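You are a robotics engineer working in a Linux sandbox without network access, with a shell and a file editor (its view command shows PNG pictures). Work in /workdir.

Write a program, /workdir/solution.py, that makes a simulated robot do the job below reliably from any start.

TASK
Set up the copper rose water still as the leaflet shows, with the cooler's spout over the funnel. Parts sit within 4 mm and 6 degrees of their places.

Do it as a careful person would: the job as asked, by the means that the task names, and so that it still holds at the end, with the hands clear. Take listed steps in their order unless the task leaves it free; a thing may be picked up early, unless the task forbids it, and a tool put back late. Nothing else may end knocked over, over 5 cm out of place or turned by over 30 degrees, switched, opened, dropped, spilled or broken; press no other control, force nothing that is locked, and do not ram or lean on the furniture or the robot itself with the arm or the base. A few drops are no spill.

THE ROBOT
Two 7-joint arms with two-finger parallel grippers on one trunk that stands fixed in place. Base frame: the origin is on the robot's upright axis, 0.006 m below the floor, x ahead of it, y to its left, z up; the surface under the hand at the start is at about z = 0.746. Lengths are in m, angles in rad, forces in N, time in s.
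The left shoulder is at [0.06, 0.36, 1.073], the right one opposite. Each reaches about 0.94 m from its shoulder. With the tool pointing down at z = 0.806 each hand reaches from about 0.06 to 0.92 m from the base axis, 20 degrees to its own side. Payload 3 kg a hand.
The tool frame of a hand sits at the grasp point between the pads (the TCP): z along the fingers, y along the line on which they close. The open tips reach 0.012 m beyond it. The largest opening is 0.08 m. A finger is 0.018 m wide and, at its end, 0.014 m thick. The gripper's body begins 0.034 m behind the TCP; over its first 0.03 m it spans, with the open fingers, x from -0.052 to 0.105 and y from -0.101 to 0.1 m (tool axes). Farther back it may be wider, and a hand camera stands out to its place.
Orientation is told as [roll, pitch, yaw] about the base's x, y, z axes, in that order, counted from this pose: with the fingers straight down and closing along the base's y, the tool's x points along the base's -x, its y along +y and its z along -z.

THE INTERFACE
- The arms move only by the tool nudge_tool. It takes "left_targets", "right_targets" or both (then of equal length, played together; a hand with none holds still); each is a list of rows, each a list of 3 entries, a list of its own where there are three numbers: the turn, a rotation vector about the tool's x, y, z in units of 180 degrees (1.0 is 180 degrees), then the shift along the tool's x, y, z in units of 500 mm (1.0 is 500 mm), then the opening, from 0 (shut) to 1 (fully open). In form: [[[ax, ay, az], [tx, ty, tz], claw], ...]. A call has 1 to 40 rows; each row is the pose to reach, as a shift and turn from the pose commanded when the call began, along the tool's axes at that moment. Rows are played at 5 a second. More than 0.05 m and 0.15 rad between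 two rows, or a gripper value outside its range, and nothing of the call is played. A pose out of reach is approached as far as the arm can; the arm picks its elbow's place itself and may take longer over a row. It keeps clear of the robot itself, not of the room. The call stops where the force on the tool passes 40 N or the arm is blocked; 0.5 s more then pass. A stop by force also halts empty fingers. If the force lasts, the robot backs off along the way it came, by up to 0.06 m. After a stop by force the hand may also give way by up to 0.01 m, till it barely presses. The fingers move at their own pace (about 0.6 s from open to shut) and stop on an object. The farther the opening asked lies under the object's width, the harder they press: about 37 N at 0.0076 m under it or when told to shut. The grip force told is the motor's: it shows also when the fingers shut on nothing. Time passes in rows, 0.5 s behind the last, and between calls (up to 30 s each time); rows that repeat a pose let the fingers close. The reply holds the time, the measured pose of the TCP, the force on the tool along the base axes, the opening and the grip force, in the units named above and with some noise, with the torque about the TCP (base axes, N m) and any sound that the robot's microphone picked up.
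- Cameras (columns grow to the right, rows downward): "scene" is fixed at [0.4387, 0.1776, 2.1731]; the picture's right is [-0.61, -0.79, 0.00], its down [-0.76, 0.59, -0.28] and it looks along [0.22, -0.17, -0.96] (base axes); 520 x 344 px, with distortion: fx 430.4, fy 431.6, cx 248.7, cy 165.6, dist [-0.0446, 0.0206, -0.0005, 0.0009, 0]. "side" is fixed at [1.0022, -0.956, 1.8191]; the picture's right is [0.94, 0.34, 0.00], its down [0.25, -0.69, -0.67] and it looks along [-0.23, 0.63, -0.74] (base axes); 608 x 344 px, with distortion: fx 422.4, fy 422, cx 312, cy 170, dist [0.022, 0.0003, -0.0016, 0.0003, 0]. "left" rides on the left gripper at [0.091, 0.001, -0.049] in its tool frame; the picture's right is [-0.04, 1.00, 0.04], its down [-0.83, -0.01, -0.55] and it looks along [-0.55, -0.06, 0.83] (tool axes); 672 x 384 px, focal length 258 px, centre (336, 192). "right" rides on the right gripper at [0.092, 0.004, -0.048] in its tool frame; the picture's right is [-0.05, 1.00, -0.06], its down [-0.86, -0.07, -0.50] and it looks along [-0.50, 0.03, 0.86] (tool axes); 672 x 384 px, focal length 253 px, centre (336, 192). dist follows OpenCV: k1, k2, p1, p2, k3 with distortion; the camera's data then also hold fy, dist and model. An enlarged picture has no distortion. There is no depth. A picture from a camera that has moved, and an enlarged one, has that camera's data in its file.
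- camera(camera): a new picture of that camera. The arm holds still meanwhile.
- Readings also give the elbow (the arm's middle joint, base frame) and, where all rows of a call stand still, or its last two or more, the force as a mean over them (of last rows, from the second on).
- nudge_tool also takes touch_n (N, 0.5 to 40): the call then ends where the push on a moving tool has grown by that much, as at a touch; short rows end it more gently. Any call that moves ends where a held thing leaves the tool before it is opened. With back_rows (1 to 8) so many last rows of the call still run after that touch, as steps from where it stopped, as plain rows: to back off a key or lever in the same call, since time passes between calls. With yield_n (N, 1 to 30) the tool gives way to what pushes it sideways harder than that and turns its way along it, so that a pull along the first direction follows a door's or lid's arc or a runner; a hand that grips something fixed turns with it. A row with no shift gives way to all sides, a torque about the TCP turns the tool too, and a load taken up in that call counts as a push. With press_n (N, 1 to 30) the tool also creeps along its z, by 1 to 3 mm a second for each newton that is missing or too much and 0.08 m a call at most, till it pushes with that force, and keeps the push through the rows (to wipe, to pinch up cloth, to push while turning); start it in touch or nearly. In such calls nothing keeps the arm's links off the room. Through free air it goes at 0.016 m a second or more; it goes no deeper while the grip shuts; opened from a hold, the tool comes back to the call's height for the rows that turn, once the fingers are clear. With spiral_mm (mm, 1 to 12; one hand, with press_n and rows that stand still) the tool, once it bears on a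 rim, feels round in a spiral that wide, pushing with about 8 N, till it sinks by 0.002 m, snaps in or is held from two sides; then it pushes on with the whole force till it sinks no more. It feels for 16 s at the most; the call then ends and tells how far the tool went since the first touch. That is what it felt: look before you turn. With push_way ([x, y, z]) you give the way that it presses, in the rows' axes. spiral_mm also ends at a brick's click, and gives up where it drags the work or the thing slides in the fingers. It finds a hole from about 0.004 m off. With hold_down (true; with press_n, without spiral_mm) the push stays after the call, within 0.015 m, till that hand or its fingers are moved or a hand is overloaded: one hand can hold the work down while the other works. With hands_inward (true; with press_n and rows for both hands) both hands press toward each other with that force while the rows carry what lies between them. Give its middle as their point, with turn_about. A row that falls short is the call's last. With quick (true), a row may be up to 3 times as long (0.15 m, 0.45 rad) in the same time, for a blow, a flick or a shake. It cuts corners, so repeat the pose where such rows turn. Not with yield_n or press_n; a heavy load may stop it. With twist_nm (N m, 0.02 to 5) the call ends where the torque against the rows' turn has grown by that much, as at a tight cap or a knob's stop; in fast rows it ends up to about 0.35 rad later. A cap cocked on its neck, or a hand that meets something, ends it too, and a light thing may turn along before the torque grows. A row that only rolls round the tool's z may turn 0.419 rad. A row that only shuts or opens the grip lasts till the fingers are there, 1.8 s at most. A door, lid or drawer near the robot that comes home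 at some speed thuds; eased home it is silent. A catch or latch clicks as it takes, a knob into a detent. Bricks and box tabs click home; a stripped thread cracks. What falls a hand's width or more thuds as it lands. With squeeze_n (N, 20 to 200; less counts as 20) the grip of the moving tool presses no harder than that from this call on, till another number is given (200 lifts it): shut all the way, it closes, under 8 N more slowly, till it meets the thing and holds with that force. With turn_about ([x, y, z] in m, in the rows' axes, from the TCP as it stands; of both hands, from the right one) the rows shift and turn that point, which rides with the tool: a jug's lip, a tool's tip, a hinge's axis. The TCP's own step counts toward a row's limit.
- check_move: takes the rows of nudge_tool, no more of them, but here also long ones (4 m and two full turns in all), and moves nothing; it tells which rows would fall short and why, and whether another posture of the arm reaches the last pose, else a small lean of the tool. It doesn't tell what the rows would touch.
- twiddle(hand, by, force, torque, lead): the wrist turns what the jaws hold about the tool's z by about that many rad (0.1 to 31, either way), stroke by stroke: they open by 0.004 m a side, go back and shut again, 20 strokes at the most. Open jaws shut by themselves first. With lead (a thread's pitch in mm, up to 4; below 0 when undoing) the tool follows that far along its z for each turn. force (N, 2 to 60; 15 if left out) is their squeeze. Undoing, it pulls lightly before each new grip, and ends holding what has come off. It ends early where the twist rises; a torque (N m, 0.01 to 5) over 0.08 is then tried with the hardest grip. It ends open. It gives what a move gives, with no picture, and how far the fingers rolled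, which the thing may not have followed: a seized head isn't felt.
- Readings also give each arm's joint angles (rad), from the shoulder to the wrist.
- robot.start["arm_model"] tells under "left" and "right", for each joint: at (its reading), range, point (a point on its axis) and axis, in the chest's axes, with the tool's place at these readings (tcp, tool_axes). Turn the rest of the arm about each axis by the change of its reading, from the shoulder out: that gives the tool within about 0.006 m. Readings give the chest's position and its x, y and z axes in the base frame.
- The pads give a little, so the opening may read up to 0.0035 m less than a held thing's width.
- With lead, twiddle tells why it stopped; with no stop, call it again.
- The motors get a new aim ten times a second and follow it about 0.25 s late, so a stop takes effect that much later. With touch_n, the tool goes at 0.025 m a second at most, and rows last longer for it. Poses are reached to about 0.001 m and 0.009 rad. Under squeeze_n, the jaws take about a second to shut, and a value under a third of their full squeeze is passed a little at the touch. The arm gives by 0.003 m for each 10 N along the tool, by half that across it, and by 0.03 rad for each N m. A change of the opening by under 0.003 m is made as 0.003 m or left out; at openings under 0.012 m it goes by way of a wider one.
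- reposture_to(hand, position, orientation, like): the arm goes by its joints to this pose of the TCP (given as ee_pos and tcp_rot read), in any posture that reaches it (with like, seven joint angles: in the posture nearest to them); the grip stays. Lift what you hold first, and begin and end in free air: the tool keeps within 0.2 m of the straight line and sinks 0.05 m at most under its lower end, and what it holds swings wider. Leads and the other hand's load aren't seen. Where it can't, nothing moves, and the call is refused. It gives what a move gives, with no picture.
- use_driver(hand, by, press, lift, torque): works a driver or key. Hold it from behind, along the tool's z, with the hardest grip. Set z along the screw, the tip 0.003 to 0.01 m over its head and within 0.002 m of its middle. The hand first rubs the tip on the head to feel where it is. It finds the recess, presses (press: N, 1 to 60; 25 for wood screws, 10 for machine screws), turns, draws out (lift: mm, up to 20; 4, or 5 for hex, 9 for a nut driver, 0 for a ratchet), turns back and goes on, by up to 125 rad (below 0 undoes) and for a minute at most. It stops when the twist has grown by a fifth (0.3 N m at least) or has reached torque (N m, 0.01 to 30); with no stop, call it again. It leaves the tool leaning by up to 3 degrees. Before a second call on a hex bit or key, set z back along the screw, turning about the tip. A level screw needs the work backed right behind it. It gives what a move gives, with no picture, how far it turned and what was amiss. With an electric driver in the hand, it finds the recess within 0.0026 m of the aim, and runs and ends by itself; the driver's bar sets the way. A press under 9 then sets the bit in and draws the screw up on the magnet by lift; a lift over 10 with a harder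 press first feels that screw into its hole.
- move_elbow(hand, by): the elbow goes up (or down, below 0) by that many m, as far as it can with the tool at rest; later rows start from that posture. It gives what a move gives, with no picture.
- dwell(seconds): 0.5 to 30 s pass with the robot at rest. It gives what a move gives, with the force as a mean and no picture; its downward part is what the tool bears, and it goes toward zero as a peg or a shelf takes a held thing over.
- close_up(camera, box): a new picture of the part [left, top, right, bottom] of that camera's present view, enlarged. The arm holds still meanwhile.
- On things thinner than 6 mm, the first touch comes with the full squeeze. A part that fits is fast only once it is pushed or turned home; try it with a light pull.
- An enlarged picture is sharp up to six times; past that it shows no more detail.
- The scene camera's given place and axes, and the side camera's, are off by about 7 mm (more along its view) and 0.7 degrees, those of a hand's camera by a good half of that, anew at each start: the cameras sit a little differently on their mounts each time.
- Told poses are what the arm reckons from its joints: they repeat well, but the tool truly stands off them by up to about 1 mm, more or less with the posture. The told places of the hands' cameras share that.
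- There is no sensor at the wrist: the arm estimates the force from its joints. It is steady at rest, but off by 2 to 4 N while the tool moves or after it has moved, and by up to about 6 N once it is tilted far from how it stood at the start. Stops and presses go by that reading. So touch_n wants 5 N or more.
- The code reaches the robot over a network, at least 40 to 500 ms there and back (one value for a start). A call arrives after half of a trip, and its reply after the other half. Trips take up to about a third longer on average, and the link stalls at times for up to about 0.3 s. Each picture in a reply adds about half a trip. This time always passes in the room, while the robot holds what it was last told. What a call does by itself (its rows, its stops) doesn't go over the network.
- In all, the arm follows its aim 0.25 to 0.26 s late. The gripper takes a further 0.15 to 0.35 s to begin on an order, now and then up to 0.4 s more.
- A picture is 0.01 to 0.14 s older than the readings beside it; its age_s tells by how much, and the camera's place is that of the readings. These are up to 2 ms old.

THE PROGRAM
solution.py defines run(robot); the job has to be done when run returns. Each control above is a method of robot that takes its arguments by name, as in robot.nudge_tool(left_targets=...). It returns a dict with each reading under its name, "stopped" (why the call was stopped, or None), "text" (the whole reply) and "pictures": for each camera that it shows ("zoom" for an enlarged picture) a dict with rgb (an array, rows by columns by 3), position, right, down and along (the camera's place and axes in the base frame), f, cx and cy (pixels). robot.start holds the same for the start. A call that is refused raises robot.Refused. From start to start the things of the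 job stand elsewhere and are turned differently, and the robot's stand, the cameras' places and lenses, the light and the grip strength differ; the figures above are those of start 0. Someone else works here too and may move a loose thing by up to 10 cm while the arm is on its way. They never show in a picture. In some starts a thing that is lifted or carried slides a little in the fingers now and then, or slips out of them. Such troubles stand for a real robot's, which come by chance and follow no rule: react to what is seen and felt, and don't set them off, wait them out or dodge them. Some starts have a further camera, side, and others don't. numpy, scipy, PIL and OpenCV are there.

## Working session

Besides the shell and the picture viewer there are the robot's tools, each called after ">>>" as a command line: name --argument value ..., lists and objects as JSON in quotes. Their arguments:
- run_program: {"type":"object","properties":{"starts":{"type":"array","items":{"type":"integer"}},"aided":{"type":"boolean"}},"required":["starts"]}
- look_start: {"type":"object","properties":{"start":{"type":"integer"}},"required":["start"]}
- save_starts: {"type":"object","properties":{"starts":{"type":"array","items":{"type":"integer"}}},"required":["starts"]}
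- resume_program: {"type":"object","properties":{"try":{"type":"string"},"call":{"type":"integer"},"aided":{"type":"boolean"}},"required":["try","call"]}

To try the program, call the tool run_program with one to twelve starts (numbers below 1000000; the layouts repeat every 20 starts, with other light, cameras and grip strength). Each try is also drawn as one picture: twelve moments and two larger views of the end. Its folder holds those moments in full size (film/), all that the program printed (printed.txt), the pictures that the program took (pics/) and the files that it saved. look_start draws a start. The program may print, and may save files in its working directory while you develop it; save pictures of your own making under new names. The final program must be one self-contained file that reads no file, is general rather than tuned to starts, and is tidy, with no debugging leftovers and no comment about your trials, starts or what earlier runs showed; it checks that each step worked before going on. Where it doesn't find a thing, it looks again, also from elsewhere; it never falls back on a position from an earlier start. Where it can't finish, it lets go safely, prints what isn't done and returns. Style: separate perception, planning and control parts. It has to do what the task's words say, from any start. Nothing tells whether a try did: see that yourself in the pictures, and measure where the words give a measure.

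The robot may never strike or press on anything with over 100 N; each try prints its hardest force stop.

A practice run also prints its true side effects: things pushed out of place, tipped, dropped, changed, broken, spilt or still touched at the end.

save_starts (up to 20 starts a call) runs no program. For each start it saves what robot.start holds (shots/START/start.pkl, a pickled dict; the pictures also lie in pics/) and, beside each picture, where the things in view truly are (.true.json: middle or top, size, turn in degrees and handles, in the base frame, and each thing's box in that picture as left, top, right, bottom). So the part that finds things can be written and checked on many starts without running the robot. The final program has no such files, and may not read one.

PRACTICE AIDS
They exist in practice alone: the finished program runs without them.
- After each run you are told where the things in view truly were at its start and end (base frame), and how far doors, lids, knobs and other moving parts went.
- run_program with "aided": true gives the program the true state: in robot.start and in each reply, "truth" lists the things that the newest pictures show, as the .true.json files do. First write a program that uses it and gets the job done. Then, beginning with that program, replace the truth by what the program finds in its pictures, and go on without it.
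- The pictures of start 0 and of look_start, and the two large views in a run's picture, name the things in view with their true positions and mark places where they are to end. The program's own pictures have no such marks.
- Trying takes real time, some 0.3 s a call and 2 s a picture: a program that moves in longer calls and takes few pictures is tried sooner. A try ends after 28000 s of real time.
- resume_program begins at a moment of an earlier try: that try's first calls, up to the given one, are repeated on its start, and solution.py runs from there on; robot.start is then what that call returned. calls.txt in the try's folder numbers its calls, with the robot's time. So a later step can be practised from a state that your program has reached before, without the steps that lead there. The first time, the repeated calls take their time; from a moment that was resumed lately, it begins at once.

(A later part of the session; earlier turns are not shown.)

```bash
cd /workdir; cat src/60_plan.py
```

```text
# ======================================================================================
# Planning: grips and ways
# ======================================================================================


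def openings(hold, scale):
    """The jaws' opening to come to the part, on it, and to let it go."""
    width = hold.width * MM * scale
    if hold.from_inside:
        width -= 2 * FINGERTIP_THICKNESS
        return width - hold.gape * MM, width, width - hold.play * MM
    return min(width + hold.gape * MM, FULL_OPENING), width, width + hold.play * MM


def raised(poses, height):
    return displaced(poses, height * UP)


def vantage(point, tool, distance):
    """The tool pose, turned as the given one, whose camera sees the point past the fingers."""
    pose = tool.copy()
    pose[:3, 3] = point - tool[:3, :3] @ (CAMERA + distance * unit(np.array([-0.4, 0, 1])))
    return pose


def likenesses(shape):
    """Turns about the shape's axis after which it looks the same."""
    return np.array([frame(yaw=yaw) for yaw in np.arange(0, 6.28, shape.period or 10 * DEG)])


@dataclass(frozen=True)
class Transfer:
    """One hand takes a step's part to a spot or, with no spot, to its place."""
    step: Step
    spot: np.ndarray = None
    cost: float = np.inf
    side: str = None
    hold: Hold = None           # with none, the shut fingers push the part
    grip: np.ndarray = None     # the tool's pose in the part's frame
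    release: np.ndarray = None  # the tool's pose where it lets go
    sliding: tuple = ()  # the things that slide along over the table, if nothing is lifted


def cheapest(transfers):
    return min(transfers, key=lambda transfer: transfer.cost)


class Planner:
    USUAL_COST = 4.0
    ROOM = 0.02
    EASY_REACH = 0.927
    LONGEST_SLIDE = 0.041

    def __init__(self, scene, linkages):
        self.scene, self.linkages = scene, linkages
        self.failed = []  # the transfers that ended in a setback

    def gaps(self, side, poses, width, obstacles, load=None):
        """For each obstacle and tool pose, how far the arm and its load stay clear."""
        balls = hand_balls(width)
        if load is not None:
            balls = np.vstack([balls, np.insert(load.filling, 3, 4 * MM, axis=1)])
        forearm, radii = self.linkages[side].forearm_balls(poses)
        centres = np.einsum("nij,kj->nki", poses[:, :3, :3], balls[:, :3]) + poses[:, None, :3, 3]
        centres, radii = np.hstack([centres, forearm]), np.hstack([balls[:, 3], radii])
        other_arm = [Body(PARKED_ARM, frame(parking(other))) for other in SIDES if other != side]
        gaps = []
        for body in (*obstacles, *other_arm):
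            gap = norm(centres - body.middle) - body.shape.radius * body.scale
            near = gap - radii < 2 * self.ROOM
            if near.any():
                gap[near] = body.distance(centres[near])
            gaps.append((gap - radii).min(1))
        return np.array(gaps)

    def costs(self, side, poses, width, obstacles, rise, slack=0):
        """How awkward it is to come straight down to each tool pose; inf if impossible."""
        linkage = self.linkages[side]
        reach = np.minimum(linkage.spare_reach(poses), linkage.spare_reach(raised(poses, rise)))
        turn, lean = linkage.spare_turn(poses), angle_between(poses[:, :3, 2], -UP)
        camera_low, slant = poses[:, 2, 0] < 0, abs(poses[:, 2, 1])
        costs = (ramp(reach, 0.03, 0) ** 2 + 0.5 * ramp(turn, 0.3, 0) + 0.1 * (1 + poses[:, 0, 0])
                 + (lean / (30 * DEG)) ** 2 * np.where(camera_low, 1.0, 0.5) + (4 * slant) ** 2)
        too_steep = (lean > np.where(camera_low, 56, 80) * DEG) | (slant > 0.55)
        costs[(reach < -slack) | (turn < -15 * slack) | too_steep] = np.inf
        for height in (0, 0.03):
            possible = np.isfinite(costs)
            gaps = self.gaps(side, raised(poses[possible], height), width, obstacles)
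            costs[possible] += np.where(gaps > -slack, 1.5 * ramp(gaps, self.ROOM, 0) ** 2, np.inf).sum(0)
        return costs

    def _grips(self, hold, pose, pitches):
        """Tool poses in the frame of a part at the pose, for each pitch (rows) and place (columns).

        Thin and spare holds on a lying part are taken with the very tips, which stay off the table.
        """
        pitch = np.array(pitches)[:, None]
        corner = (abs(np.cos(pitch)) + abs(np.sin(pitch))) * 9 * MM
        by_the_tips = (hold.width < 15 or hold.spare) and abs(pose[2, 2]) < 0.6
        back = np.sign(pitch) * ((corner - 4 * MM) * by_the_tips + hold.short * MM)
        x, y, yaw = np.transpose(hold.places * np.array([MM * self.scene.scale] * 2 + [DEG]))
        z = hold.limit * MM * self.scene.scale + (-corner if hold.spare else corner)
        values = np.broadcast_arrays(x + back * np.cos(yaw), y + back * np.sin(yaw), z, 0, pitch, yaw)
        grips = tool_poses(np.stack(values, -1).reshape(-1, 6)) @ frame(-PAD_MIDDLE * UP)
        return grips.reshape(len(pitch), -1, 4, 4)

    def _grip_costs(self, side, step, hold, grips, pose, placing=False, slack=0):
        """The cost of each grip on the part when it is at the pose."""
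        wide, _, released = openings(hold, self.scene.scale)
        pose = raised(pose, placing * step.fall * MM)
        margins = {"walls": 0.012, **{other.name: 2.5 * MM for other in self.scene.undone}}
        obstacles = [replace(body, margin=margins.get(name, 0))
                     for name, body in self.scene.bodies.items() if name != step.name]
        obstacles.append(Body(step.shape, pose, self.scene.scale))
        costs = self.costs(side, pose @ grips.reshape(-1, 4, 4), released if placing else wide,
                           obstacles, step.depth * MM + 0.01 if placing else 0.05, slack)
        return costs.reshape(grips.shape[:-2])

    def _misgivings(self, step, releases):
        """A cost for letting go with the hand turned as it was in more than one failed transfer."""
        failures = sum(angle_between(releases[..., :3, 0], other.release[:3, 0]) < 20 * DEG
                       for other in self.failed if other.step.name == step.name)
        return 2 * np.maximum(failures - 1, 0)

    @staticmethod
    def _blindness(step, grips):
        """A cost for grips with which an end of the part is out of the camera's view."""
        ahead = inverse(grips)[..., 0, :] @ np.insert(step.shape.filling[:10], 3, 1, axis=1).T
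        return 2 * ramp(ahead.max(-1), 0.065, 0.095)

    def _best_move(self, step, start, spot=None):
        """The best transfer of the part from a pose to a spot, else to its place."""
        end = self.scene.goal(step) if spot is None else spot
        steepest = 54 + 6 * round(tilt_of(start) / (6 * DEG))
        moves = [Transfer(step, spot)]
        holds = [hold for hold in step.holds if not hold.spare or tilt_of(start) > 20 * DEG]
        for hold, side in itertools.product(holds, SIDES):
            grips = self._grips(hold, start, np.arange(-steepest, steepest + 1, 6) * DEG)
            taking = self._grip_costs(side, step, hold, grips, start) + self._blindness(step, grips)
            if not step.shape.period:
                taking[taking > taking.min(1, keepdims=True)] = np.inf
            grips, taking = grips[np.isfinite(taking)], taking[np.isfinite(taking)]
            if len(grips):
                releases = likenesses(step.shape) @ grips[:, None]
                costs = (taking[:, None] + self._grip_costs(side, step, hold, releases, end, spot is None)
                         + self._misgivings(step, end @ releases))
                i, j = np.unravel_index(costs.argmin(), costs.shape)
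                moves.append(Transfer(step, spot, costs[i, j] + hold.cost, side, hold, grips[i],
                                      end @ releases[i, j]))
        return cheapest(moves)

    def _by_way_of(self, step, start, stops):
        """The best transfer to the part's place or to a stop, whose cost is that from there on."""
        moves = [self._best_move(step, start)]
        for stop in stops:
            if stop.cost < moves[0].cost:
                move = self._best_move(stop.step, start, stop.spot)
                moves.append(replace(move, cost=move.cost + stop.cost))
        return cheapest(moves)

    def _standing_stops(self, step):
        """The part stood on the table. A fallen one may have to be turned there afterwards."""
        if np.isinf(step.standing_cost):
            return []
        lean = min(tilt_of(self.scene.bodies[step.name].pose), 60 * DEG)
        worst = 10 * self.USUAL_COST if lean > 20 * DEG and step.shape.period else np.inf
        return [Transfer(step, spot, step.standing_cost + min(self._best_move(step, spot).cost, worst))
                for spot in self.free_spots(step, lean=lean)]

    def _racking_stops(self, step):
        """The pipe stood in its rack, or in the rack's post alone and pointing any way."""
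        stops, post = [], Joint("pipe rack", (0, 0, 40), (0, 0, 40))
        for yaw in np.array([0, *range(40, 321, 20)]) * DEG if post.host in self.scene.bodies else ():
            pointer = Joint(post.host, (np.cos(yaw), np.sin(yaw), 40), (1, 0, 40))
            racking = replace(step, joints=[post, pointer])
            pipe = Body(step.shape, self.scene.goal(racking), self.scene.scale)
            others = self.scene.without("table", post.host, step.name)
            if (min(other.distance(pipe.filling).min() for other in others) > 0.012
                    and self.scene.bodies["table"].distance(pipe.outer((PILLAR_X * MM, 0, 0))) < 6 * MM):
                onward = self._best_move(step, pipe.pose).cost
                stops.append(Transfer(racking, cost=self.USUAL_COST * (3 if yaw else 1) + onward))
        return stops

    def _move_or_regrip(self, step):
        """The transfer to the part's place, or else to where it can be gripped anew."""
        start = self.scene.bodies[step.name].pose
        plan = self._best_move(step, start)
        if plan.cost < min(step.standing_cost, 3 * self.USUAL_COST) + self.USUAL_COST:
            return plan
        if np.isinf(self._best_move(step, start, start).cost):
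            return plan
        fallen = tilt_of(start) > 20 * DEG and len(step.shape.lies)
        stops = self._racking_stops(step) if fallen and step.name == "pipe" else self._standing_stops(step)
        plan = self._by_way_of(step, start, stops)
        if fallen and plan.cost > 4 * self.USUAL_COST:
            lying = [Transfer(step, spot, self.USUAL_COST + self._by_way_of(step, spot, stops).cost)
                     for spot in self._lying_spots(step)]
            plan = cheapest([plan, self._by_way_of(step, start, lying)])
        return plan

    def _cost_among(self, step, bodies):
        """What the step would cost if the things stood as given."""
        return Planner(replace(self.scene, bodies=bodies), self.linkages)._move_or_regrip(step).cost

    def _clearing_moves(self, step):
        """Transfers that take a neighbour away: rather one that alone is in the way, else a near one."""
        bodies = self.scene.bodies
        for other in self.scene.undone:
            if other.name not in bodies or other.name in (step.name, *RACKED):
                continue
            apart = norm(bodies[other.name].origin - bodies[step.name].origin)
            if apart < 0.2:
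                onward = self._cost_among(step, {n: b for n, b in bodies.items() if n != other.name})
                for spot in self.free_spots(other, away_from=step.name):
                    move = self._best_move(other, bodies[other.name].pose, spot)
                    yield replace(move, cost=move.cost + min(onward, 100 + apart / MM) + other.standing_cost)

    def _free_to_shift(self, name, shift):
        """Whether a part stays on the table over the shift, and comes near nothing."""
        part = self.scene.bodies[name]
        points = part.filling + np.linspace(0, shift, 6)[:, None]
        room = np.min([body.distance(points).min(1) for body in self.scene.without("table", name)], 0)
        return (room.min() > min(room[0] - MM, 5 * MM)
                and self.scene.bodies["table"].inner(part.middle + shift)[0] > 0.07)

    def _fetches(self, step):
        """Slides toward a shoulder of a part that only the very fingertips reach."""
        part, hold = self.scene.bodies[step.name], step.holds[0]
        inward = unit(min((linkage.shoulder - part.origin for linkage in self.linkages.values()), key=norm))
        shifts = [carry(frame(yaw=yaw * DEG), 0.04 * inward * (1 - UP)) for yaw in (0, -25, 25, -50, 50)]
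        for shift in [shift for shift in shifts if self._free_to_shift(step.name, shift)][:1]:
            for short, lower in grid(np.arange(6, 12 + 0.3 * hold.width, 2), [3, 6]):
                width = np.sqrt(hold.width ** 2 - 4 * max(short - 12, 0) ** 2)
                far = replace(step, holds=[replace(hold, width=width, limit=hold.limit - lower, short=short)])
                move = self._best_move(far, part.pose, displaced(part.pose, shift))
                yield replace(move, cost=move.cost + short - lower, sliding=(step.name,))

    def _best_push(self, step, shift):
        """The best way for the shut fingers to push the part by the shift, from behind and low down."""
        part, others = self.scene.bodies[step.name], self.scene.without(step.name)
        track = frame([*part.middle[:2], part.bottom], np.arctan2(shift[1], shift[0]))
        along, across, up = carry(inverse(track), part.filling).T
        options = grid(np.arange(4, 33, 7) * MM, np.arange(-12, 49, 12) * DEG, np.arange(0, 360, 20) * DEG)
        met = (abs(across) < 0.01) & (up > options[:, :1] + 3 * MM)
        options, backs = options[met.any(1)], np.where(met, along, np.inf).min(1)[met.any(1)] - 0.02
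        tools = tool_poses([(*carry(track, (back, 0, height)), 0, pitch, yaw)
                            for back, (height, pitch, yaw) in zip(backs, options)])
        tools = tools @ [frame((9 * MM * np.sign(pitch), 0, -0.012)) for pitch in options[:, 1]]
        pushes = []
        for side in SIDES:
            costs = self.costs(side, tools, 0, [*others, part], 0.05) + options[:, 0] / (7 * MM)
            for way in np.linspace(shift, shift / 4, 4):
                possible = np.isfinite(costs)
                costs[possible] += self.costs(side, displaced(tools[possible], way), 0, others, 0.05) / 4
            tool = tools[costs.argmin()]
            pushes.append(Transfer(step, displaced(part.pose, shift), costs.min(), side, None,
                                   inverse(part.pose) @ tool, displaced(tool, shift)))
        return cheapest(pushes)

    def _pushes(self, step):
        """Pushes that bring a fallen part to where it can be gripped, rather not toward the table's edge."""
        pushes = []
        for yaw, length in grid(np.arange(0, 360, 20) * DEG, [0.03, 0.06, 0.1, 0.15]):
            shift = carry(frame(yaw=yaw), (length, 0, 0))
            push = self._best_push(step, shift) if self._free_to_shift(step.name, shift) else Transfer(step)
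            if np.isfinite(push.cost):
                gripping = self._best_move(step, push.spot, push.spot).cost
                pushes.append(replace(push, cost=push.cost + gripping + 5 * ramp(np.cos(yaw), 0, -1)))
        for push in sorted(pushes, key=lambda push: push.cost)[:6]:
            bodies = {**self.scene.bodies, step.name: self.scene.bodies[step.name].at(push.spot)}
            yield replace(push, cost=push.cost + min(self._cost_among(step, bodies), 300))

    def _may_slide(self, names, motion):
        """Whether the motion keeps the first named body near its home and clear of all the rest."""
        body = self.scene.moved(names, motion)[names[0]]
        ends = np.linspace(body.shape.low, body.shape.high, 5)[1:4] * [1, 0, 0]
        way = norm(body.outer(ends) - body.at(self.scene.homes.get(names[0], body.pose)).outer(ends))
        points = body.outer(grid(*np.linspace(body.shape.low, body.shape.high, 9).T))
        return way.max() < self.LONGEST_SLIDE and all(
            other.distance(points).min() > 0.012 for other in self.scene.without("table", *names))

    def _rack_moves(self, step):
        """Slides of the pipe with its rack, after which the hand can lean the other way."""
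        names, pipe = ("pipe rack", "pipe"), self.scene.bodies["pipe"]
        shifts = sorted(spread_over(0.04, 0.01), key=lambda shift: shift[0])
        for yaw in np.arange(-24, 25, 6) * DEG:
            motions = (frame(pipe.middle + shift, yaw) @ frame(-pipe.middle) for shift in shifts)
            motion = next((motion for motion in motions if self._may_slide(names, motion)), None)
            if motion is not None:
                onward = self._cost_among(step, {**self.scene.bodies, **self.scene.moved(names, motion)})
                move = self._best_move(step, pipe.pose, motion @ pipe.pose)
                yield replace(move, cost=move.cost + onward + self.USUAL_COST, sliding=names)

    def _longest_reaches(self, motions):
        """For each motion of the board, how far a hand would then have to reach at the most."""
        shoulders = np.array([[linkage.shoulder] for linkage in self.linkages.values()])
        steps = [step for step in STEPS if step.name in self.scene.bodies]
        starts, seats = (np.array([scene.bodies[step.name].outer((step.holds[0].limit + 10) * MM * UP)
                                   for step in steps]) for scene in (self.scene, self.scene.finished()))
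        able = (norm(starts - shoulders) < self.EASY_REACH) | [step.name not in RACKED for step in steps]
        able |= ~able.any(0)
        return np.array([np.where(able, norm(carry(motion, seats) - shoulders), np.inf).min(0).max()
                         for motion in motions])

    def _board_pulls(self):
        """Pulls at a collar that bring far seats nearer. The board's other end trails behind."""
        board, shifts = self.scene.bodies["board"], spread_over(0.04, 4 * MM)
        collars = [board.outer(np.array([hold.places[0][0], 0, 0]) * MM) for hold in BOARD_STEP.holds]
        reach, = self._longest_reaches([np.eye(4)])
        for hold, collar, tail in zip(BOARD_STEP.holds, collars, collars[::-1]):
            step = replace(BOARD_STEP, holds=[hold])
            if reach < self.EASY_REACH or np.isinf(self._best_move(step, board.pose, board.pose).cost):
                continue
            yaws = np.angle((collar + shifts - tail) @ [1, 1j, 0] / ((collar - tail) @ [1, 1j, 0]))
            motions = [frame(collar + shift, yaw) @ frame(-collar) for shift, yaw in zip(shifts, yaws)]
            costs = np.maximum(self._longest_reaches(motions), self.EASY_REACH - 0.02) + 0.2 * norm(shifts)
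            for i in np.argsort(costs)[:np.sum(costs < reach - 3 * MM)]:
                if self._may_slide(["board"], motions[i]):
                    move = self._best_move(step, board.pose, motions[i] @ board.pose)
                    if np.isfinite(move.cost):
                        yield replace(move, cost=costs[i], sliding=("board",))
                        break

    def _removal(self, step):
        """The transfer that takes a part off the still again."""
        start, home = self.scene.bodies[step.name].pose, self.scene.homes.get(step.name)
        spots = self.free_spots(step) if home is None or step.name not in RACKED else [home]
        return cheapest([Transfer(step), *(self._best_move(step, start, spot) for spot in spots)])

    def transfer(self, step):
        """The next move toward getting the step done."""
        pulls = [] if self.scene.installed else list(self._board_pulls())
        if pulls:
            return cheapest(pulls)
        burdens = list(self.scene.resting_on(step.name))
        if burdens:
            return self._removal(burdens[-1])
        plan = self._move_or_regrip(step)
        if np.isinf(plan.cost):
            step = replace(step, holds=[replace(hold, gape=7, play=min(hold.play, 6)) for hold in step.holds])
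            plan = self._move_or_regrip(step)
        if np.isinf(plan.cost):
            fallen = tilt_of(self.scene.bodies[step.name].pose) > 20 * DEG
            slides = self._pushes if fallen else self._rack_moves if step.name == "pipe" else self._fetches
            plan = cheapest([plan, *self._clearing_moves(step), *slides(step)])
        return plan

    def _table_places(self, from_edge):
        """Places all over the table's near half, at height zero."""
        places = grid(np.arange(from_edge, 0.34, 0.02), np.arange(-0.52, 0.53, 0.02), [0])
        return self.scene.bodies["table"].outer(places) * (1 - UP)

    def free_spots(self, step, tilt=0.0, lean=0.0, away_from=None):
        """Poses of the part on bare table, at that tilt, with room for a hand that leans so far."""
        table, part = self.scene.bodies["table"], self.scene.standing(step.shape).tipped(tilt)
        others, places = self.scene.without("table", step.name), self._table_places(0.06 if tilt else 0.05)
        if away_from:
            places = places[norm((places - self.scene.bodies[away_from].origin)[:, :2]) > 0.22]
        spots = np.array([displaced(copy.pose, place - part.middle * (1 - UP))
                          for copy in turned_copies(part, 45 * DEG) for place in places])
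        points = np.einsum("nij,kj->nki", spots[:, :3, :3], part.scale * step.shape.filling[:30])
        room = np.min([body.distance(points + spots[:, None, :3, 3]).min(1) for body in others], 0)
        spots, room = spots[room > 0.015], room[room > 0.015]
        hold = step.holds[0]
        grips = self._grips(hold, part.pose, [abs(abs(tilt) - lean), -abs(abs(tilt) - lean)])[:, ::3]
        tools = spots[:, None] @ grips[abs(angle_between((part.pose @ grips)[..., :3, 2], -UP) - lean) < DEG]
        costs = np.array([self.costs(side, tools.reshape(-1, 4, 4), openings(hold, part.scale)[0], others,
                                     0.05).reshape(tools.shape[:2]).min(1) for side in SIDES])
        inward, along, _ = table.inner(spots[:, :3, :3] @ step.shape.middle + spots[:, :3, 3]).T
        costs += 2 * ramp(room, 0.06, 0) + ramp(inward, 0.12, 0.05) + ramp(abs(along), 0.4, 0.55)
        costs += 0.1 * angle_between(spots[:, :3, 0], self.scene.bodies["board"].pose[:3, 0])
        chosen = []
        for cost in (costs.mean(0), costs.mean(0), *costs, *costs):
            for spot in chosen:
                alike = angle_between(spots[:, :3, 0], spot[:3, 0]) < 60 * DEG
                cost[alike & (norm(spots[:, :3, 3] - spot[:3, 3]) < 0.1)] = np.inf
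            if np.isfinite(cost).any():
                chosen.append(spots[cost.argmin()])
        return chosen

    def _lying_spots(self, step):
        """Where to lay a fallen part down anew; one that is upside down is left to settle."""
        pose = self.scene.bodies[step.name].pose
        tilt = 102 * DEG if tilt_of(pose) > 135 * DEG else step.shape.lies[0]
        return self.free_spots(step, np.copysign(tilt, pose[2, 1]), 50 * DEG)

    def turn_to_place(self, transfer, load, goal):
        """The turn of the held part, of those that look alike, that is best to place it with."""
        turns = likenesses(transfer.step.shape)
        grips = turns @ inverse(load.pose)
        changes = angle_between((goal @ grips)[:, :3, 1], transfer.release[:3, 1])
        for slack in (0, 2 * MM):
            costs = self._grip_costs(transfer.side, transfer.step, transfer.hold, grips, goal, True, slack)
            if np.isfinite(costs.min()):
                return turns[np.argmin(costs + changes)]
        raise Setback(f"the {transfer.step.name} can't be placed as it is held")

    def lift(self, part):
        """How far a part must rise to be well clear of what it stands in or by."""
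        heights = np.arange(0, 0.1, 5 * MM)
        points = part.filling + heights[:, None, None] * UP
        room = np.min([body.distance(points).min(1) for body in self.scene.without()], 0)
        return heights[room < 4 * MM].max(initial=0) + 0.03

    def resting_pose(self, side, tool, width, load):
        """The nearest tool pose, turned as the given one, at which the load touches bare table."""
        held, linkage = load.at(tool @ load.pose), self.linkages[side]
        shifts = self._table_places(0.09) - held.middle * (1 - UP) + (self.scene.level - held.bottom) * UP
        poses = np.array([displaced(tool, shift) for shift in shifts])
        room = self.gaps(side, poses, width, self.scene.without("table"), load).min(0)
        awkward = np.minimum(linkage.spare_reach(poses), linkage.spare_turn(poses)) < 0
        return poses[np.argmin(norm(shifts) + 4 * ramp(room, self.ROOM, -self.ROOM) + awkward)]

    def free_pose(self, side, pose, width, load=None):
        """The nearest tool pose, higher, closer in or off the wall, at which the hand has room."""
        shifts = grid(-np.arange(0, 0.13, 0.03), [0, -0.04, -0.08], np.arange(0, 0.25, 0.015))
        shifts = shifts[np.argsort(norm(shifts * [1, 4, 1]))]
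        poses = self.linkages[side].within_reach(np.array([displaced(pose, shift) for shift in shifts]))
        room = self.gaps(side, poses, width, self.scene.without(), load).min(0)
        return poses[np.minimum(room, 0.7 * self.ROOM).argmax()]

    def way(self, side, start, goal, width, load=None):
        """Tool poses that lead from start to goal through free air; a load is carried low."""
        linkage, obstacles = self.linkages[side], self.scene.without()
        ends = self.gaps(side, np.array([start, goal]), width, obstacles, load)

        def lack(poses):
            """How much room each pose lacks; near the way's ends less will do."""
            need = np.min([gap[:, None] + 0.25 * norm(poses[:, :3, 3] - end[:3, 3]) - 8 * MM
                           for gap, end in zip(ends.T, (start, goal))], 0)
            gaps = self.gaps(side, poses, width, obstacles, load)
            return np.max(np.minimum(need, self.ROOM) - gaps, 0, initial=0)

        ways = []
        for bend in (0, -0.05, 0.05, -0.1, 0.1, -0.17, -0.25) if load else (0, -0.08, -0.16, -0.24):
            poses = self._way_over(linkage, start, goal, bend, lack, low=load is not None)
            cost = self._risk(poses, load) if load else norm(np.diff(poses[:, :3, 3], axis=0)).sum()
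            ways.append((lack(poses).max(), cost, poses))
        shortfall, _, poses = min(ways, key=lambda way: (max(way[0], 3 * MM), way[1]))
        if shortfall > self.ROOM / 2:
            raise NoWay(f"the {side} hand has no free way")
        return poses

    @staticmethod
    def _way_over(linkage, start, goal, bend, lack, low):
        """The way that bends outward by so much and climbs wherever room is lacking."""
        first, last = linkage.values(start), linkage.values(goal)
        count = 2 + int(max((norm((last - first)[:2]) + abs(bend)) / 0.025, norm((last - first)[3:]) / 0.11))
        values = np.linspace(first, last, count)
        values[:, 0] = np.maximum(values[:, 0] + bend * np.sin(np.linspace(0, np.pi, count)),
                                  np.minimum(values[:, 0], 0.5))
        lower, higher = sorted([first[2], last[2]])
        values[1:-1, 2] = lower if low else np.maximum(values[1:-1, 2], min(higher, 1.1))
        tight = np.ones(count, bool)
        while tight.any() and values[tight, 2].min() < 1.3:
            tight[tight] = lack(linkage.within_reach(tool_poses(values[tight]))) > 0
            values[tight, 2] += 0.015
        apart = np.maximum(abs(np.arange(count) - np.arange(count)[:, None]) - 1, 0)
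        values[:, 2] = np.max(values[:, 2] - apart * (0.05 if low else 0.015), 1)
        return linkage.within_reach(linkage.line(start, *tool_poses(values), goal, step=0.03))

    def _risk(self, poses, load):
        """The way's length, weighted by how far the load could fall and by what it might hit."""
        path = poses[:, :3, :3] @ load.middle + poses[:, :3, 3]
        beneath = path * (1 - UP) + (self.scene.level + 5 * MM) * UP
        room = np.min([body.distance(beneath) for body in self.scene.without("table")], 0)
        from_edge = self.scene.bodies["table"].inner(beneath)[:, 0]
        harm = (path[:, 2] - self.scene.level) * (1 + 3 * ramp(room, 0.08, 0)) + ramp(from_edge, 0.1, 0)
        return harm[1:] @ norm(np.diff(path, axis=0))
```

```bash
cd /workdir; cat src/80_job.py
```

```text
# ======================================================================================
# Control: the job
# ======================================================================================

ROUGH_TABLE_HEIGHT = 0.742
# Tool x, y, pitch and yaw from which the left hand overlooks its half of the table.
LOOKOUTS = ((0.60, 0.32, 0, 0), (0.74, 0.36, 0.15, -1.57), (0.76, 0.26, 0.35, -3.0),
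            (0.68, 0.12, 0, -1.3), (0.62, 0.08, 0, 0), (0.72, 0.12, 0, 1.2))


def lookouts(side, tours_made):
    """Tool poses that overlook one half of the table, from a little elsewhere each time."""
    sign, aside = SIDES[side], (0, 0, 0.07, -0.05)[tours_made % 4]
    return tool_poses([(x, sign * (y + aside) - 0.06, 1.03, 0, pitch, sign * yaw)
                       for x, y, pitch, yaw in LOOKOUTS])


class Assembler:
    TOUCH = 7
    HOVER = 25 * MM
    TRIES = 12

    def __init__(self, robot):
        self.arms = {side: Arm(robot, side) for side in SIDES}
        self.scene = Scene()
        self.planner = Planner(self.scene, {side: arm.linkage for side, arm in self.arms.items()})
        self.tours_made = 0
        self.searched = defaultdict(list)  # for each lost part, where it was looked for in vain
        self.way_back = None  # the transfer that would return the held part, and its depth there

    # ---- moving about

    def travel(self, arm, pose):
        """Takes the hand through free air to the pose."""
        arm.fly(self.planner.way(arm.side, arm.aim, pose, max(arm.width, arm.opening), arm.load))

    def travel_near(self, arm, pose):
        width = max(arm.width, arm.opening)
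        self.travel(arm, self.planner.free_pose(arm.side, pose, width, arm.load))

    @staticmethod
    def parked(arm):
        return norm(arm.pose[:3, 3] - parking(arm.side)) < 0.02

    def above_all(self, arm):
        return arm.pose[2, 3] > self.scene.level + 0.38

    def park(self, arm):
        if self.parked(arm):
            return
        try:
            self.travel(arm, tool_poses([*parking(arm.side), 0, 0, 0])[0])
        except Setback:
            if not self.above_all(arm):
                raise
        if arm.wryness > 0.15 or not self.parked(arm):
            arm.straighten()

    def call_on(self, side):
        """The arm of that side, in a plain posture and with the other one out of its way."""
        for arm in self.arms.values():
            if arm.side != side or arm.wryness > 0.4:
                self.park(arm)
        return self.arms[side]

    def tour(self, side):
        """Takes a hand to each of its lookouts in turn."""
        arm = self.call_on(side)
        arm.opening = FULL_OPENING
        for pose in lookouts(side, self.tours_made):
            self.travel_near(arm, pose)
            yield arm

    # ---- getting to know the table

    def get_acquainted(self):
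        """Finds the table, the board and the parts, and how the cameras sit on the hands."""
        views, fingertips = {}, {}
        for side, arm in self.arms.items():
            pictures, tools = zip(*[(arm.picture(), arm.pose) for _ in self.tour(side)])
            fingertips[side] = fingertip_view(pictures), Body(OPEN_FINGERTIPS, tools[0])
            arm.mount = rough_mount(*fingertips[side])
            views[side] = [View(picture, arm.mount, fingers(tool, FULL_OPENING))
                           for picture, tool in zip(pictures, tools)]
        self.tours_made += 1
        all_views = sum(views.values(), [])
        table, _ = find_table(all_views, ROUGH_TABLE_HEIGHT)
        guess = Body(BOARD, frame((table.origin[2] + 0.021) * UP), 0.96)
        guess, _ = Survey(all_views, table).find(guess, slack=5 * MM)
        boards = []
        for side, arm in reversed(self.arms.items()):
            close_views = [arm.look_at(guess.middle, 0.15) for _ in self.tour(side)]
            arm.mount, board, quality = fit_mount(close_views, guess, *fingertips[side], arm.mount)
            if quality < 0.6:
                raise Setback("the board was not found")
            boards.append(board)
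            for view in views[side]:
                view.pose = view.told @ arm.mount
        board = replace(boards[0], scale=np.mean([board.scale for board in boards]))
        self.scene.furnish(all_views, table, board)
        self.scene.take_stock(Survey(all_views, self.scene.bodies["table"]))

    def look_around(self):
        """Looks the table over anew, and searches for the parts that are not where they were."""
        sides = sorted(SIDES, key=lambda side: self.parked(self.arms[side]))
        survey = Survey([arm.look() for side in sides for arm in self.tour(side)], self.scene.bodies["table"])
        self.tours_made += 1
        self.scene.update(survey)
        for step in STEPS:
            if step.name not in self.scene.bodies:
                self.search(step, survey)

    def inspect(self, point, arm=None):
        """Close views of a place from three sides, or from as near to them as the hand gets."""
        arm = arm or self.call_on("left" if point[1] > 0 else "right")
        arm.opening, views = FULL_OPENING, []
        for tool in tool_poses([(0, 0, 0, 0, -0.15, yaw) for yaw in (-1.5, 0, 1.5)]):
            with suppress(NoWay):
                self.travel_near(arm, vantage(point, tool, 0.23))
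            views.append(arm.look_at(point, 0.085))
        return views

    def search(self, step, survey):
        """Follows up the leads to a lost part, fresh ones first, till it is made out clearly."""
        def visits(place):
            return sum(norm(place - other) < 0.02 for other in self.searched[step.name])

        part, possible = self.scene.standing(step.shape), partial(self.scene.could_rest, step.name)
        finds = [(None, 0.55, [])]
        leads = self.scene.leads(step, survey, thorough=bool(self.searched[step.name]))
        for place in sorted(leads, key=visits)[:5]:
            self.searched[step.name].append(place)
            views = self.inspect(place)
            finds.append((*find_fallen(views, part, place, self.scene.near(place), possible), views))
            if finds[-1][1] > 0.62:
                break
        found, _, views = max(finds, key=lambda find: find[1])
        if found:
            self.scene.recover(step.name, found, views)
            self.searched[step.name].clear()

    def check_surroundings(self, arm):
        for name in self.scene.gone([arm.look()], 0.25):
            raise Setback(f"the {name} is not where it was")

    def measure(self, name, views, **options):
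        if not self.scene.refine(name, views, **options):
            if name not in ("board", *self.scene.installed):
                self.scene.doubted.add(name)
            raise Setback(f"the {name} is not where it was")
        return self.scene.bodies[name]

    def examine(self, arm, name, tool, views=(), **options):
        """Measures a thing from over a tool pose, and from all round if its lugs don't show."""
        body = self.scene.bodies[name]
        self.travel_near(arm, vantage(body.middle, tool, 0.18))
        views = [*views, arm.look_at(body.corners)]
        body = self.measure(name, views, **options)
        if body.shape.lugs and lug_evidence(views, body, self.scene.around(name)) < 10:
            body = self.measure(name, self.inspect(body.middle, arm), **options)
        return body

    def measure_hosts(self, arm, transfer):
        """Looks at each seat of the part from two sides, with the hand turned as it will be there."""
        for joint, mouth in zip(transfer.step.joints, self.scene.mouths(transfer.step)):
            pose, views = vantage(mouth, transfer.release, 0.15), []
            for aside in (-0.035, 0.035):
                self.travel_near(arm, pose @ frame((0, aside, 0)))
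                views.append(arm.look_at(mouth, 0.05))
            self.measure(joint.host, views, pivot=mouth)

    # ---- taking a part

    def grasp(self, arm, transfer, wary):
        name, hold = transfer.step.name, transfer.hold
        wide, width, _ = openings(hold, self.scene.scale)
        part = self.examine(arm, name, self.scene.bodies[name].pose @ transfer.grip, tilt=0)
        arm.opening = wide
        self.travel(arm, raised(part.pose @ transfer.grip, 0.05))
        if wary:
            self.check_surroundings(arm)
        for _ in range(2):
            part = self.measure(name, [arm.look_at(part.corners)], tilt=0)
            target = part.pose @ transfer.grip
            if difference(arm.aim, target)[0] > 0.6 * MM:
                arm.move(target, 5 * MM, touch_n=10)
            if difference(arm.pose, target)[0] > 3 * MM:
                raise Setback(f"the hand met something on its way down to the {name}")
        arm.set_opening(width + 0.01 if hold.from_inside else 0.0)
        if abs(arm.width - width) > 5 * MM:
            arm.set_opening(wide)
            raise Setback(f"the fingers missed the {name}")
        self.scene.forget(name)
        arm.load = Body(transfer.step.shape, inverse(arm.pose) @ part.pose, part.scale)

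    def measure_load(self, arm, name):
        """Sees how the part sits in the fingers."""
        if arm.empty:
            raise Setback(f"the {name} slipped out of the fingers")
        held, quality = find_in_hand(arm.look_at_load(), arm.held, arm.pose)
        if quality < SEEN:
            raise Setback(f"the {name} was not made out in the fingers")
        arm.load = held.at(inverse(arm.pose) @ held.pose)

    # ---- placing a part

    def lower(self, arm, transfer, goal, depth, fall=0):
        """Brings the held part down to the goal, or to the fall over it; tells whether it got there."""
        def tool_at(height):
            return raised(goal @ inverse(arm.load.pose), height)

        leeway = 3 * MM if transfer.spot is None else 9 * MM
        self.travel(arm, arm.linkage.within_reach(tool_at(depth + self.HOVER)[None])[0])
        self.measure_load(arm, transfer.step.name)
        if arm.move(tool_at(depth + 4 * MM), 4 * MM, touch_n=self.TOUCH):
            for push in (self.TOUCH, 2 * self.TOUCH):
                arm.move(tool_at(fall or -7 * MM), 2 * MM, touch_n=push)
                if arm.empty or abs(arm.held.origin[2] - goal[2, 3] - fall) < leeway:
                    return True
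                if not find_in_hand(arm.look_at_load(), arm.held, arm.pose)[0].upright:
                    break
        arm.rise(goal[2, 3] + depth + self.HOVER - arm.held.origin[2])
        return False

    def set_down(self, arm, transfer):
        """Takes the held part to its place or spot, trying a little aside if need be; returns its pose."""
        step, in_place = transfer.step, transfer.spot is None
        depth, fall = np.array([step.depth, step.fall]) * MM * self.scene.scale * in_place
        for attempt in range(7 if in_place else 2):
            if attempt == 3:
                self.measure_hosts(arm, transfer)
            self.measure_load(arm, step.name)
            goal = self.scene.goal(step) if in_place else transfer.spot
            goal = goal @ self.planner.turn_to_place(transfer, arm.load, goal)
            aside = carry(frame(yaw=2.4 * attempt), (MM if attempt else 0, 0, 0))
            if self.lower(arm, transfer, displaced(goal, aside), depth, fall):
                return goal
        raise Setback(f"the {step.name} does not go into its seat")

    def open_jaws(self, arm, hold):
        """Opens the jaws, a little higher up if they are hemmed in."""
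        gripping, released = arm.opening, openings(hold, self.scene.scale)[2]
        arm.set_opening(released)
        for _ in range(3):
            if not arm.empty:
                arm.set_opening(gripping)
                arm.rise(3 * MM)
                arm.set_opening(released)
        arm.load = None

    def let_go(self, arm, transfer, pose):
        """Leaves the part and sees how it came to rest near the pose."""
        step = transfer.step
        self.open_jaws(arm, transfer.hold)
        shape = step.showing if step.showing and transfer.spot is None else step.shape
        part = self.scene.bodies[step.name] = Body(shape, pose, self.scene.scale)
        views = [arm.look_at(part.corners)]
        arm.rise(0.04)
        self.examine(arm, step.name, arm.aim, views, tilt=0.03)

    def slide(self, arm, transfer):
        """Draws the held thing over the table toward its spot; returns the pose that it came to."""
        start = arm.held.pose
        target = transfer.spot @ inverse(arm.load.pose)
        arm.move(raised(target, arm.aim[2, 3] - target[2, 3]), 2 * MM, touch_n=15)
        pose = find_swivel(arm.look_at_load(), arm.held, arm.pose[:3, 3]).pose
        others = set(transfer.sliding) - {transfer.step.name}
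        self.scene.bodies.update(self.scene.moved(others, pose @ inverse(start)))
        return pose

    def push(self, arm, transfer):
        """Pushes a part toward its spot with the shut fingers, and finds where it rolled to."""
        name = transfer.step.name
        start = self.scene.bodies[name].pose @ transfer.grip
        self.examine(arm, name, start, tilt=0)
        arm.set_opening(0.0)
        self.travel(arm, raised(start, 0.05))
        arm.move(start, 3 * MM, touch_n=15)
        if difference(arm.pose, start)[0] > 4 * MM:
            raise Setback(f"the hand met something on its way down to the {name}")
        arm.move(transfer.release, 2 * MM, touch_n=10)
        arm.move(displaced(arm.aim, 8 * MM * unit((start - transfer.release)[:3, 3])), touch_n=10)
        arm.rise(0.05)
        self.scene.bodies[name] = self.scene.bodies[name].at(transfer.spot)
        self.scene.doubted.add(name)
        self.look_around()

    def carry_out(self, transfer, wary=False):
        """Makes the transfer; if wary, only while everything in view is where it was."""
        arm = self.call_on(transfer.side)
        arm.opening = FULL_OPENING
        if transfer.hold is None:
            self.push(arm, transfer)
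            return
        if transfer.spot is None:
            self.measure_hosts(arm, transfer)
            if wary:
                self.check_surroundings(arm)
        self.grasp(arm, transfer, wary)
        if transfer.sliding:
            self.let_go(arm, transfer, self.slide(arm, transfer))
            return
        lift = self.planner.lift(arm.held)
        self.way_back = replace(transfer, spot=arm.held.pose), lift - self.HOVER
        arm.rise(lift)
        self.let_go(arm, transfer, self.set_down(arm, transfer))

    # ---- after a setback

    def put_back(self, arm):
        """Returns the held part to where it came from; tells whether that worked."""
        transfer, depth = self.way_back
        try:
            arrived = self.lower(arm, transfer, transfer.spot, depth)
        except Setback:
            return False
        if arrived:
            self.let_go(arm, transfer, transfer.spot)
        return arrived

    def put_aside(self, arm):
        """Lowers the held part till it touches bare table, and leaves it there."""
        transfer, _ = self.way_back
        with suppress(Setback):
            self.travel(arm, raised(self.planner.resting_pose(arm.side, arm.aim, arm.width, arm.load), 0.04))
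        arm.move(raised(arm.aim, self.scene.level - arm.held.bottom - 0.01), 4 * MM, touch_n=self.TOUCH)
        self.open_jaws(arm, transfer.hold)
        arm.rise(0.1)

    def withdraw(self):
        """Empties the hands and takes them up, out of whatever they were at."""
        for arm in self.arms.values():
            if arm.load:
                self.scene.last_seen[self.way_back[0].step.name] = arm.held.middle
                if not arm.empty and not self.put_back(arm) and not arm.empty:
                    self.put_aside(arm)
            arm.load = None
            if not self.above_all(arm):
                arm.move(arm.over(0.06), 6 * MM, touch_n=2 * self.TOUCH)

    # ---- the whole job

    def advance(self, step, wary):
        """Makes one move toward getting the step done, or notes that it is."""
        if step.name not in self.scene.bodies:
            raise Setback(f"the {step.name} was not found")
        if not self.scene.seated(step):
            transfer = self.planner.transfer(step)
            if np.isinf(transfer.cost):
                self.scene.doubted.add(step.name)
                raise Setback(f"no hand can bring the {step.name} to its place")
            try:
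                self.carry_out(transfer, wary)
            except Setback:
                self.planner.failed.append(transfer)
                raise
        if step.name in self.scene.bodies and self.scene.seated(step):
            self.scene.installed.append(step.name)

    def check_spout(self):
        """Tells whether the spout is still over the funnel; if not, the cooler counts as undone."""
        step = next(step for step in STEPS if step.name == "cooler")
        self.measure(step.name, self.inspect(self.scene.bodies[step.name].lugs.middle))
        if not self.scene.seated(step):
            self.scene.installed.remove(step.name)
        return step.name in self.scene.installed

    def build(self):
        """Puts the parts in place in turn and looks them over; tells whether all was found right."""
        tries, unsure = Counter(), False
        while tries[len(self.scene.installed)] < self.TRIES:
            tries[len(self.scene.installed)] += 1
            try:
                if not self.scene.bodies:
                    self.get_acquainted()
                    unsure = any(step.name not in self.scene.bodies for step in STEPS)
                if unsure or not self.scene.undone:
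                    self.withdraw()
                    self.look_around()
                if self.scene.undone:
                    self.advance(self.scene.undone[0], wary=not unsure)
                elif self.check_spout():
                    return True
                unsure = False
            except Setback as setback:
                print(f"Setback: {setback}.")
                unsure = True
        return False

    def stand_clear(self):
        self.withdraw()
        for arm in self.arms.values():
            self.park(arm)


def run(robot):
    assembler = Assembler(robot)
    done = assembler.build()
    try:
        assembler.stand_clear()
    except Setback as setback:
        print(f"The hands are not parked: {setback}.")
    undone = [step.name for step in assembler.scene.undone] or ["the last check"]
    print("The still is set up." if done else f"Not done: {', '.join(undone)}.")
```

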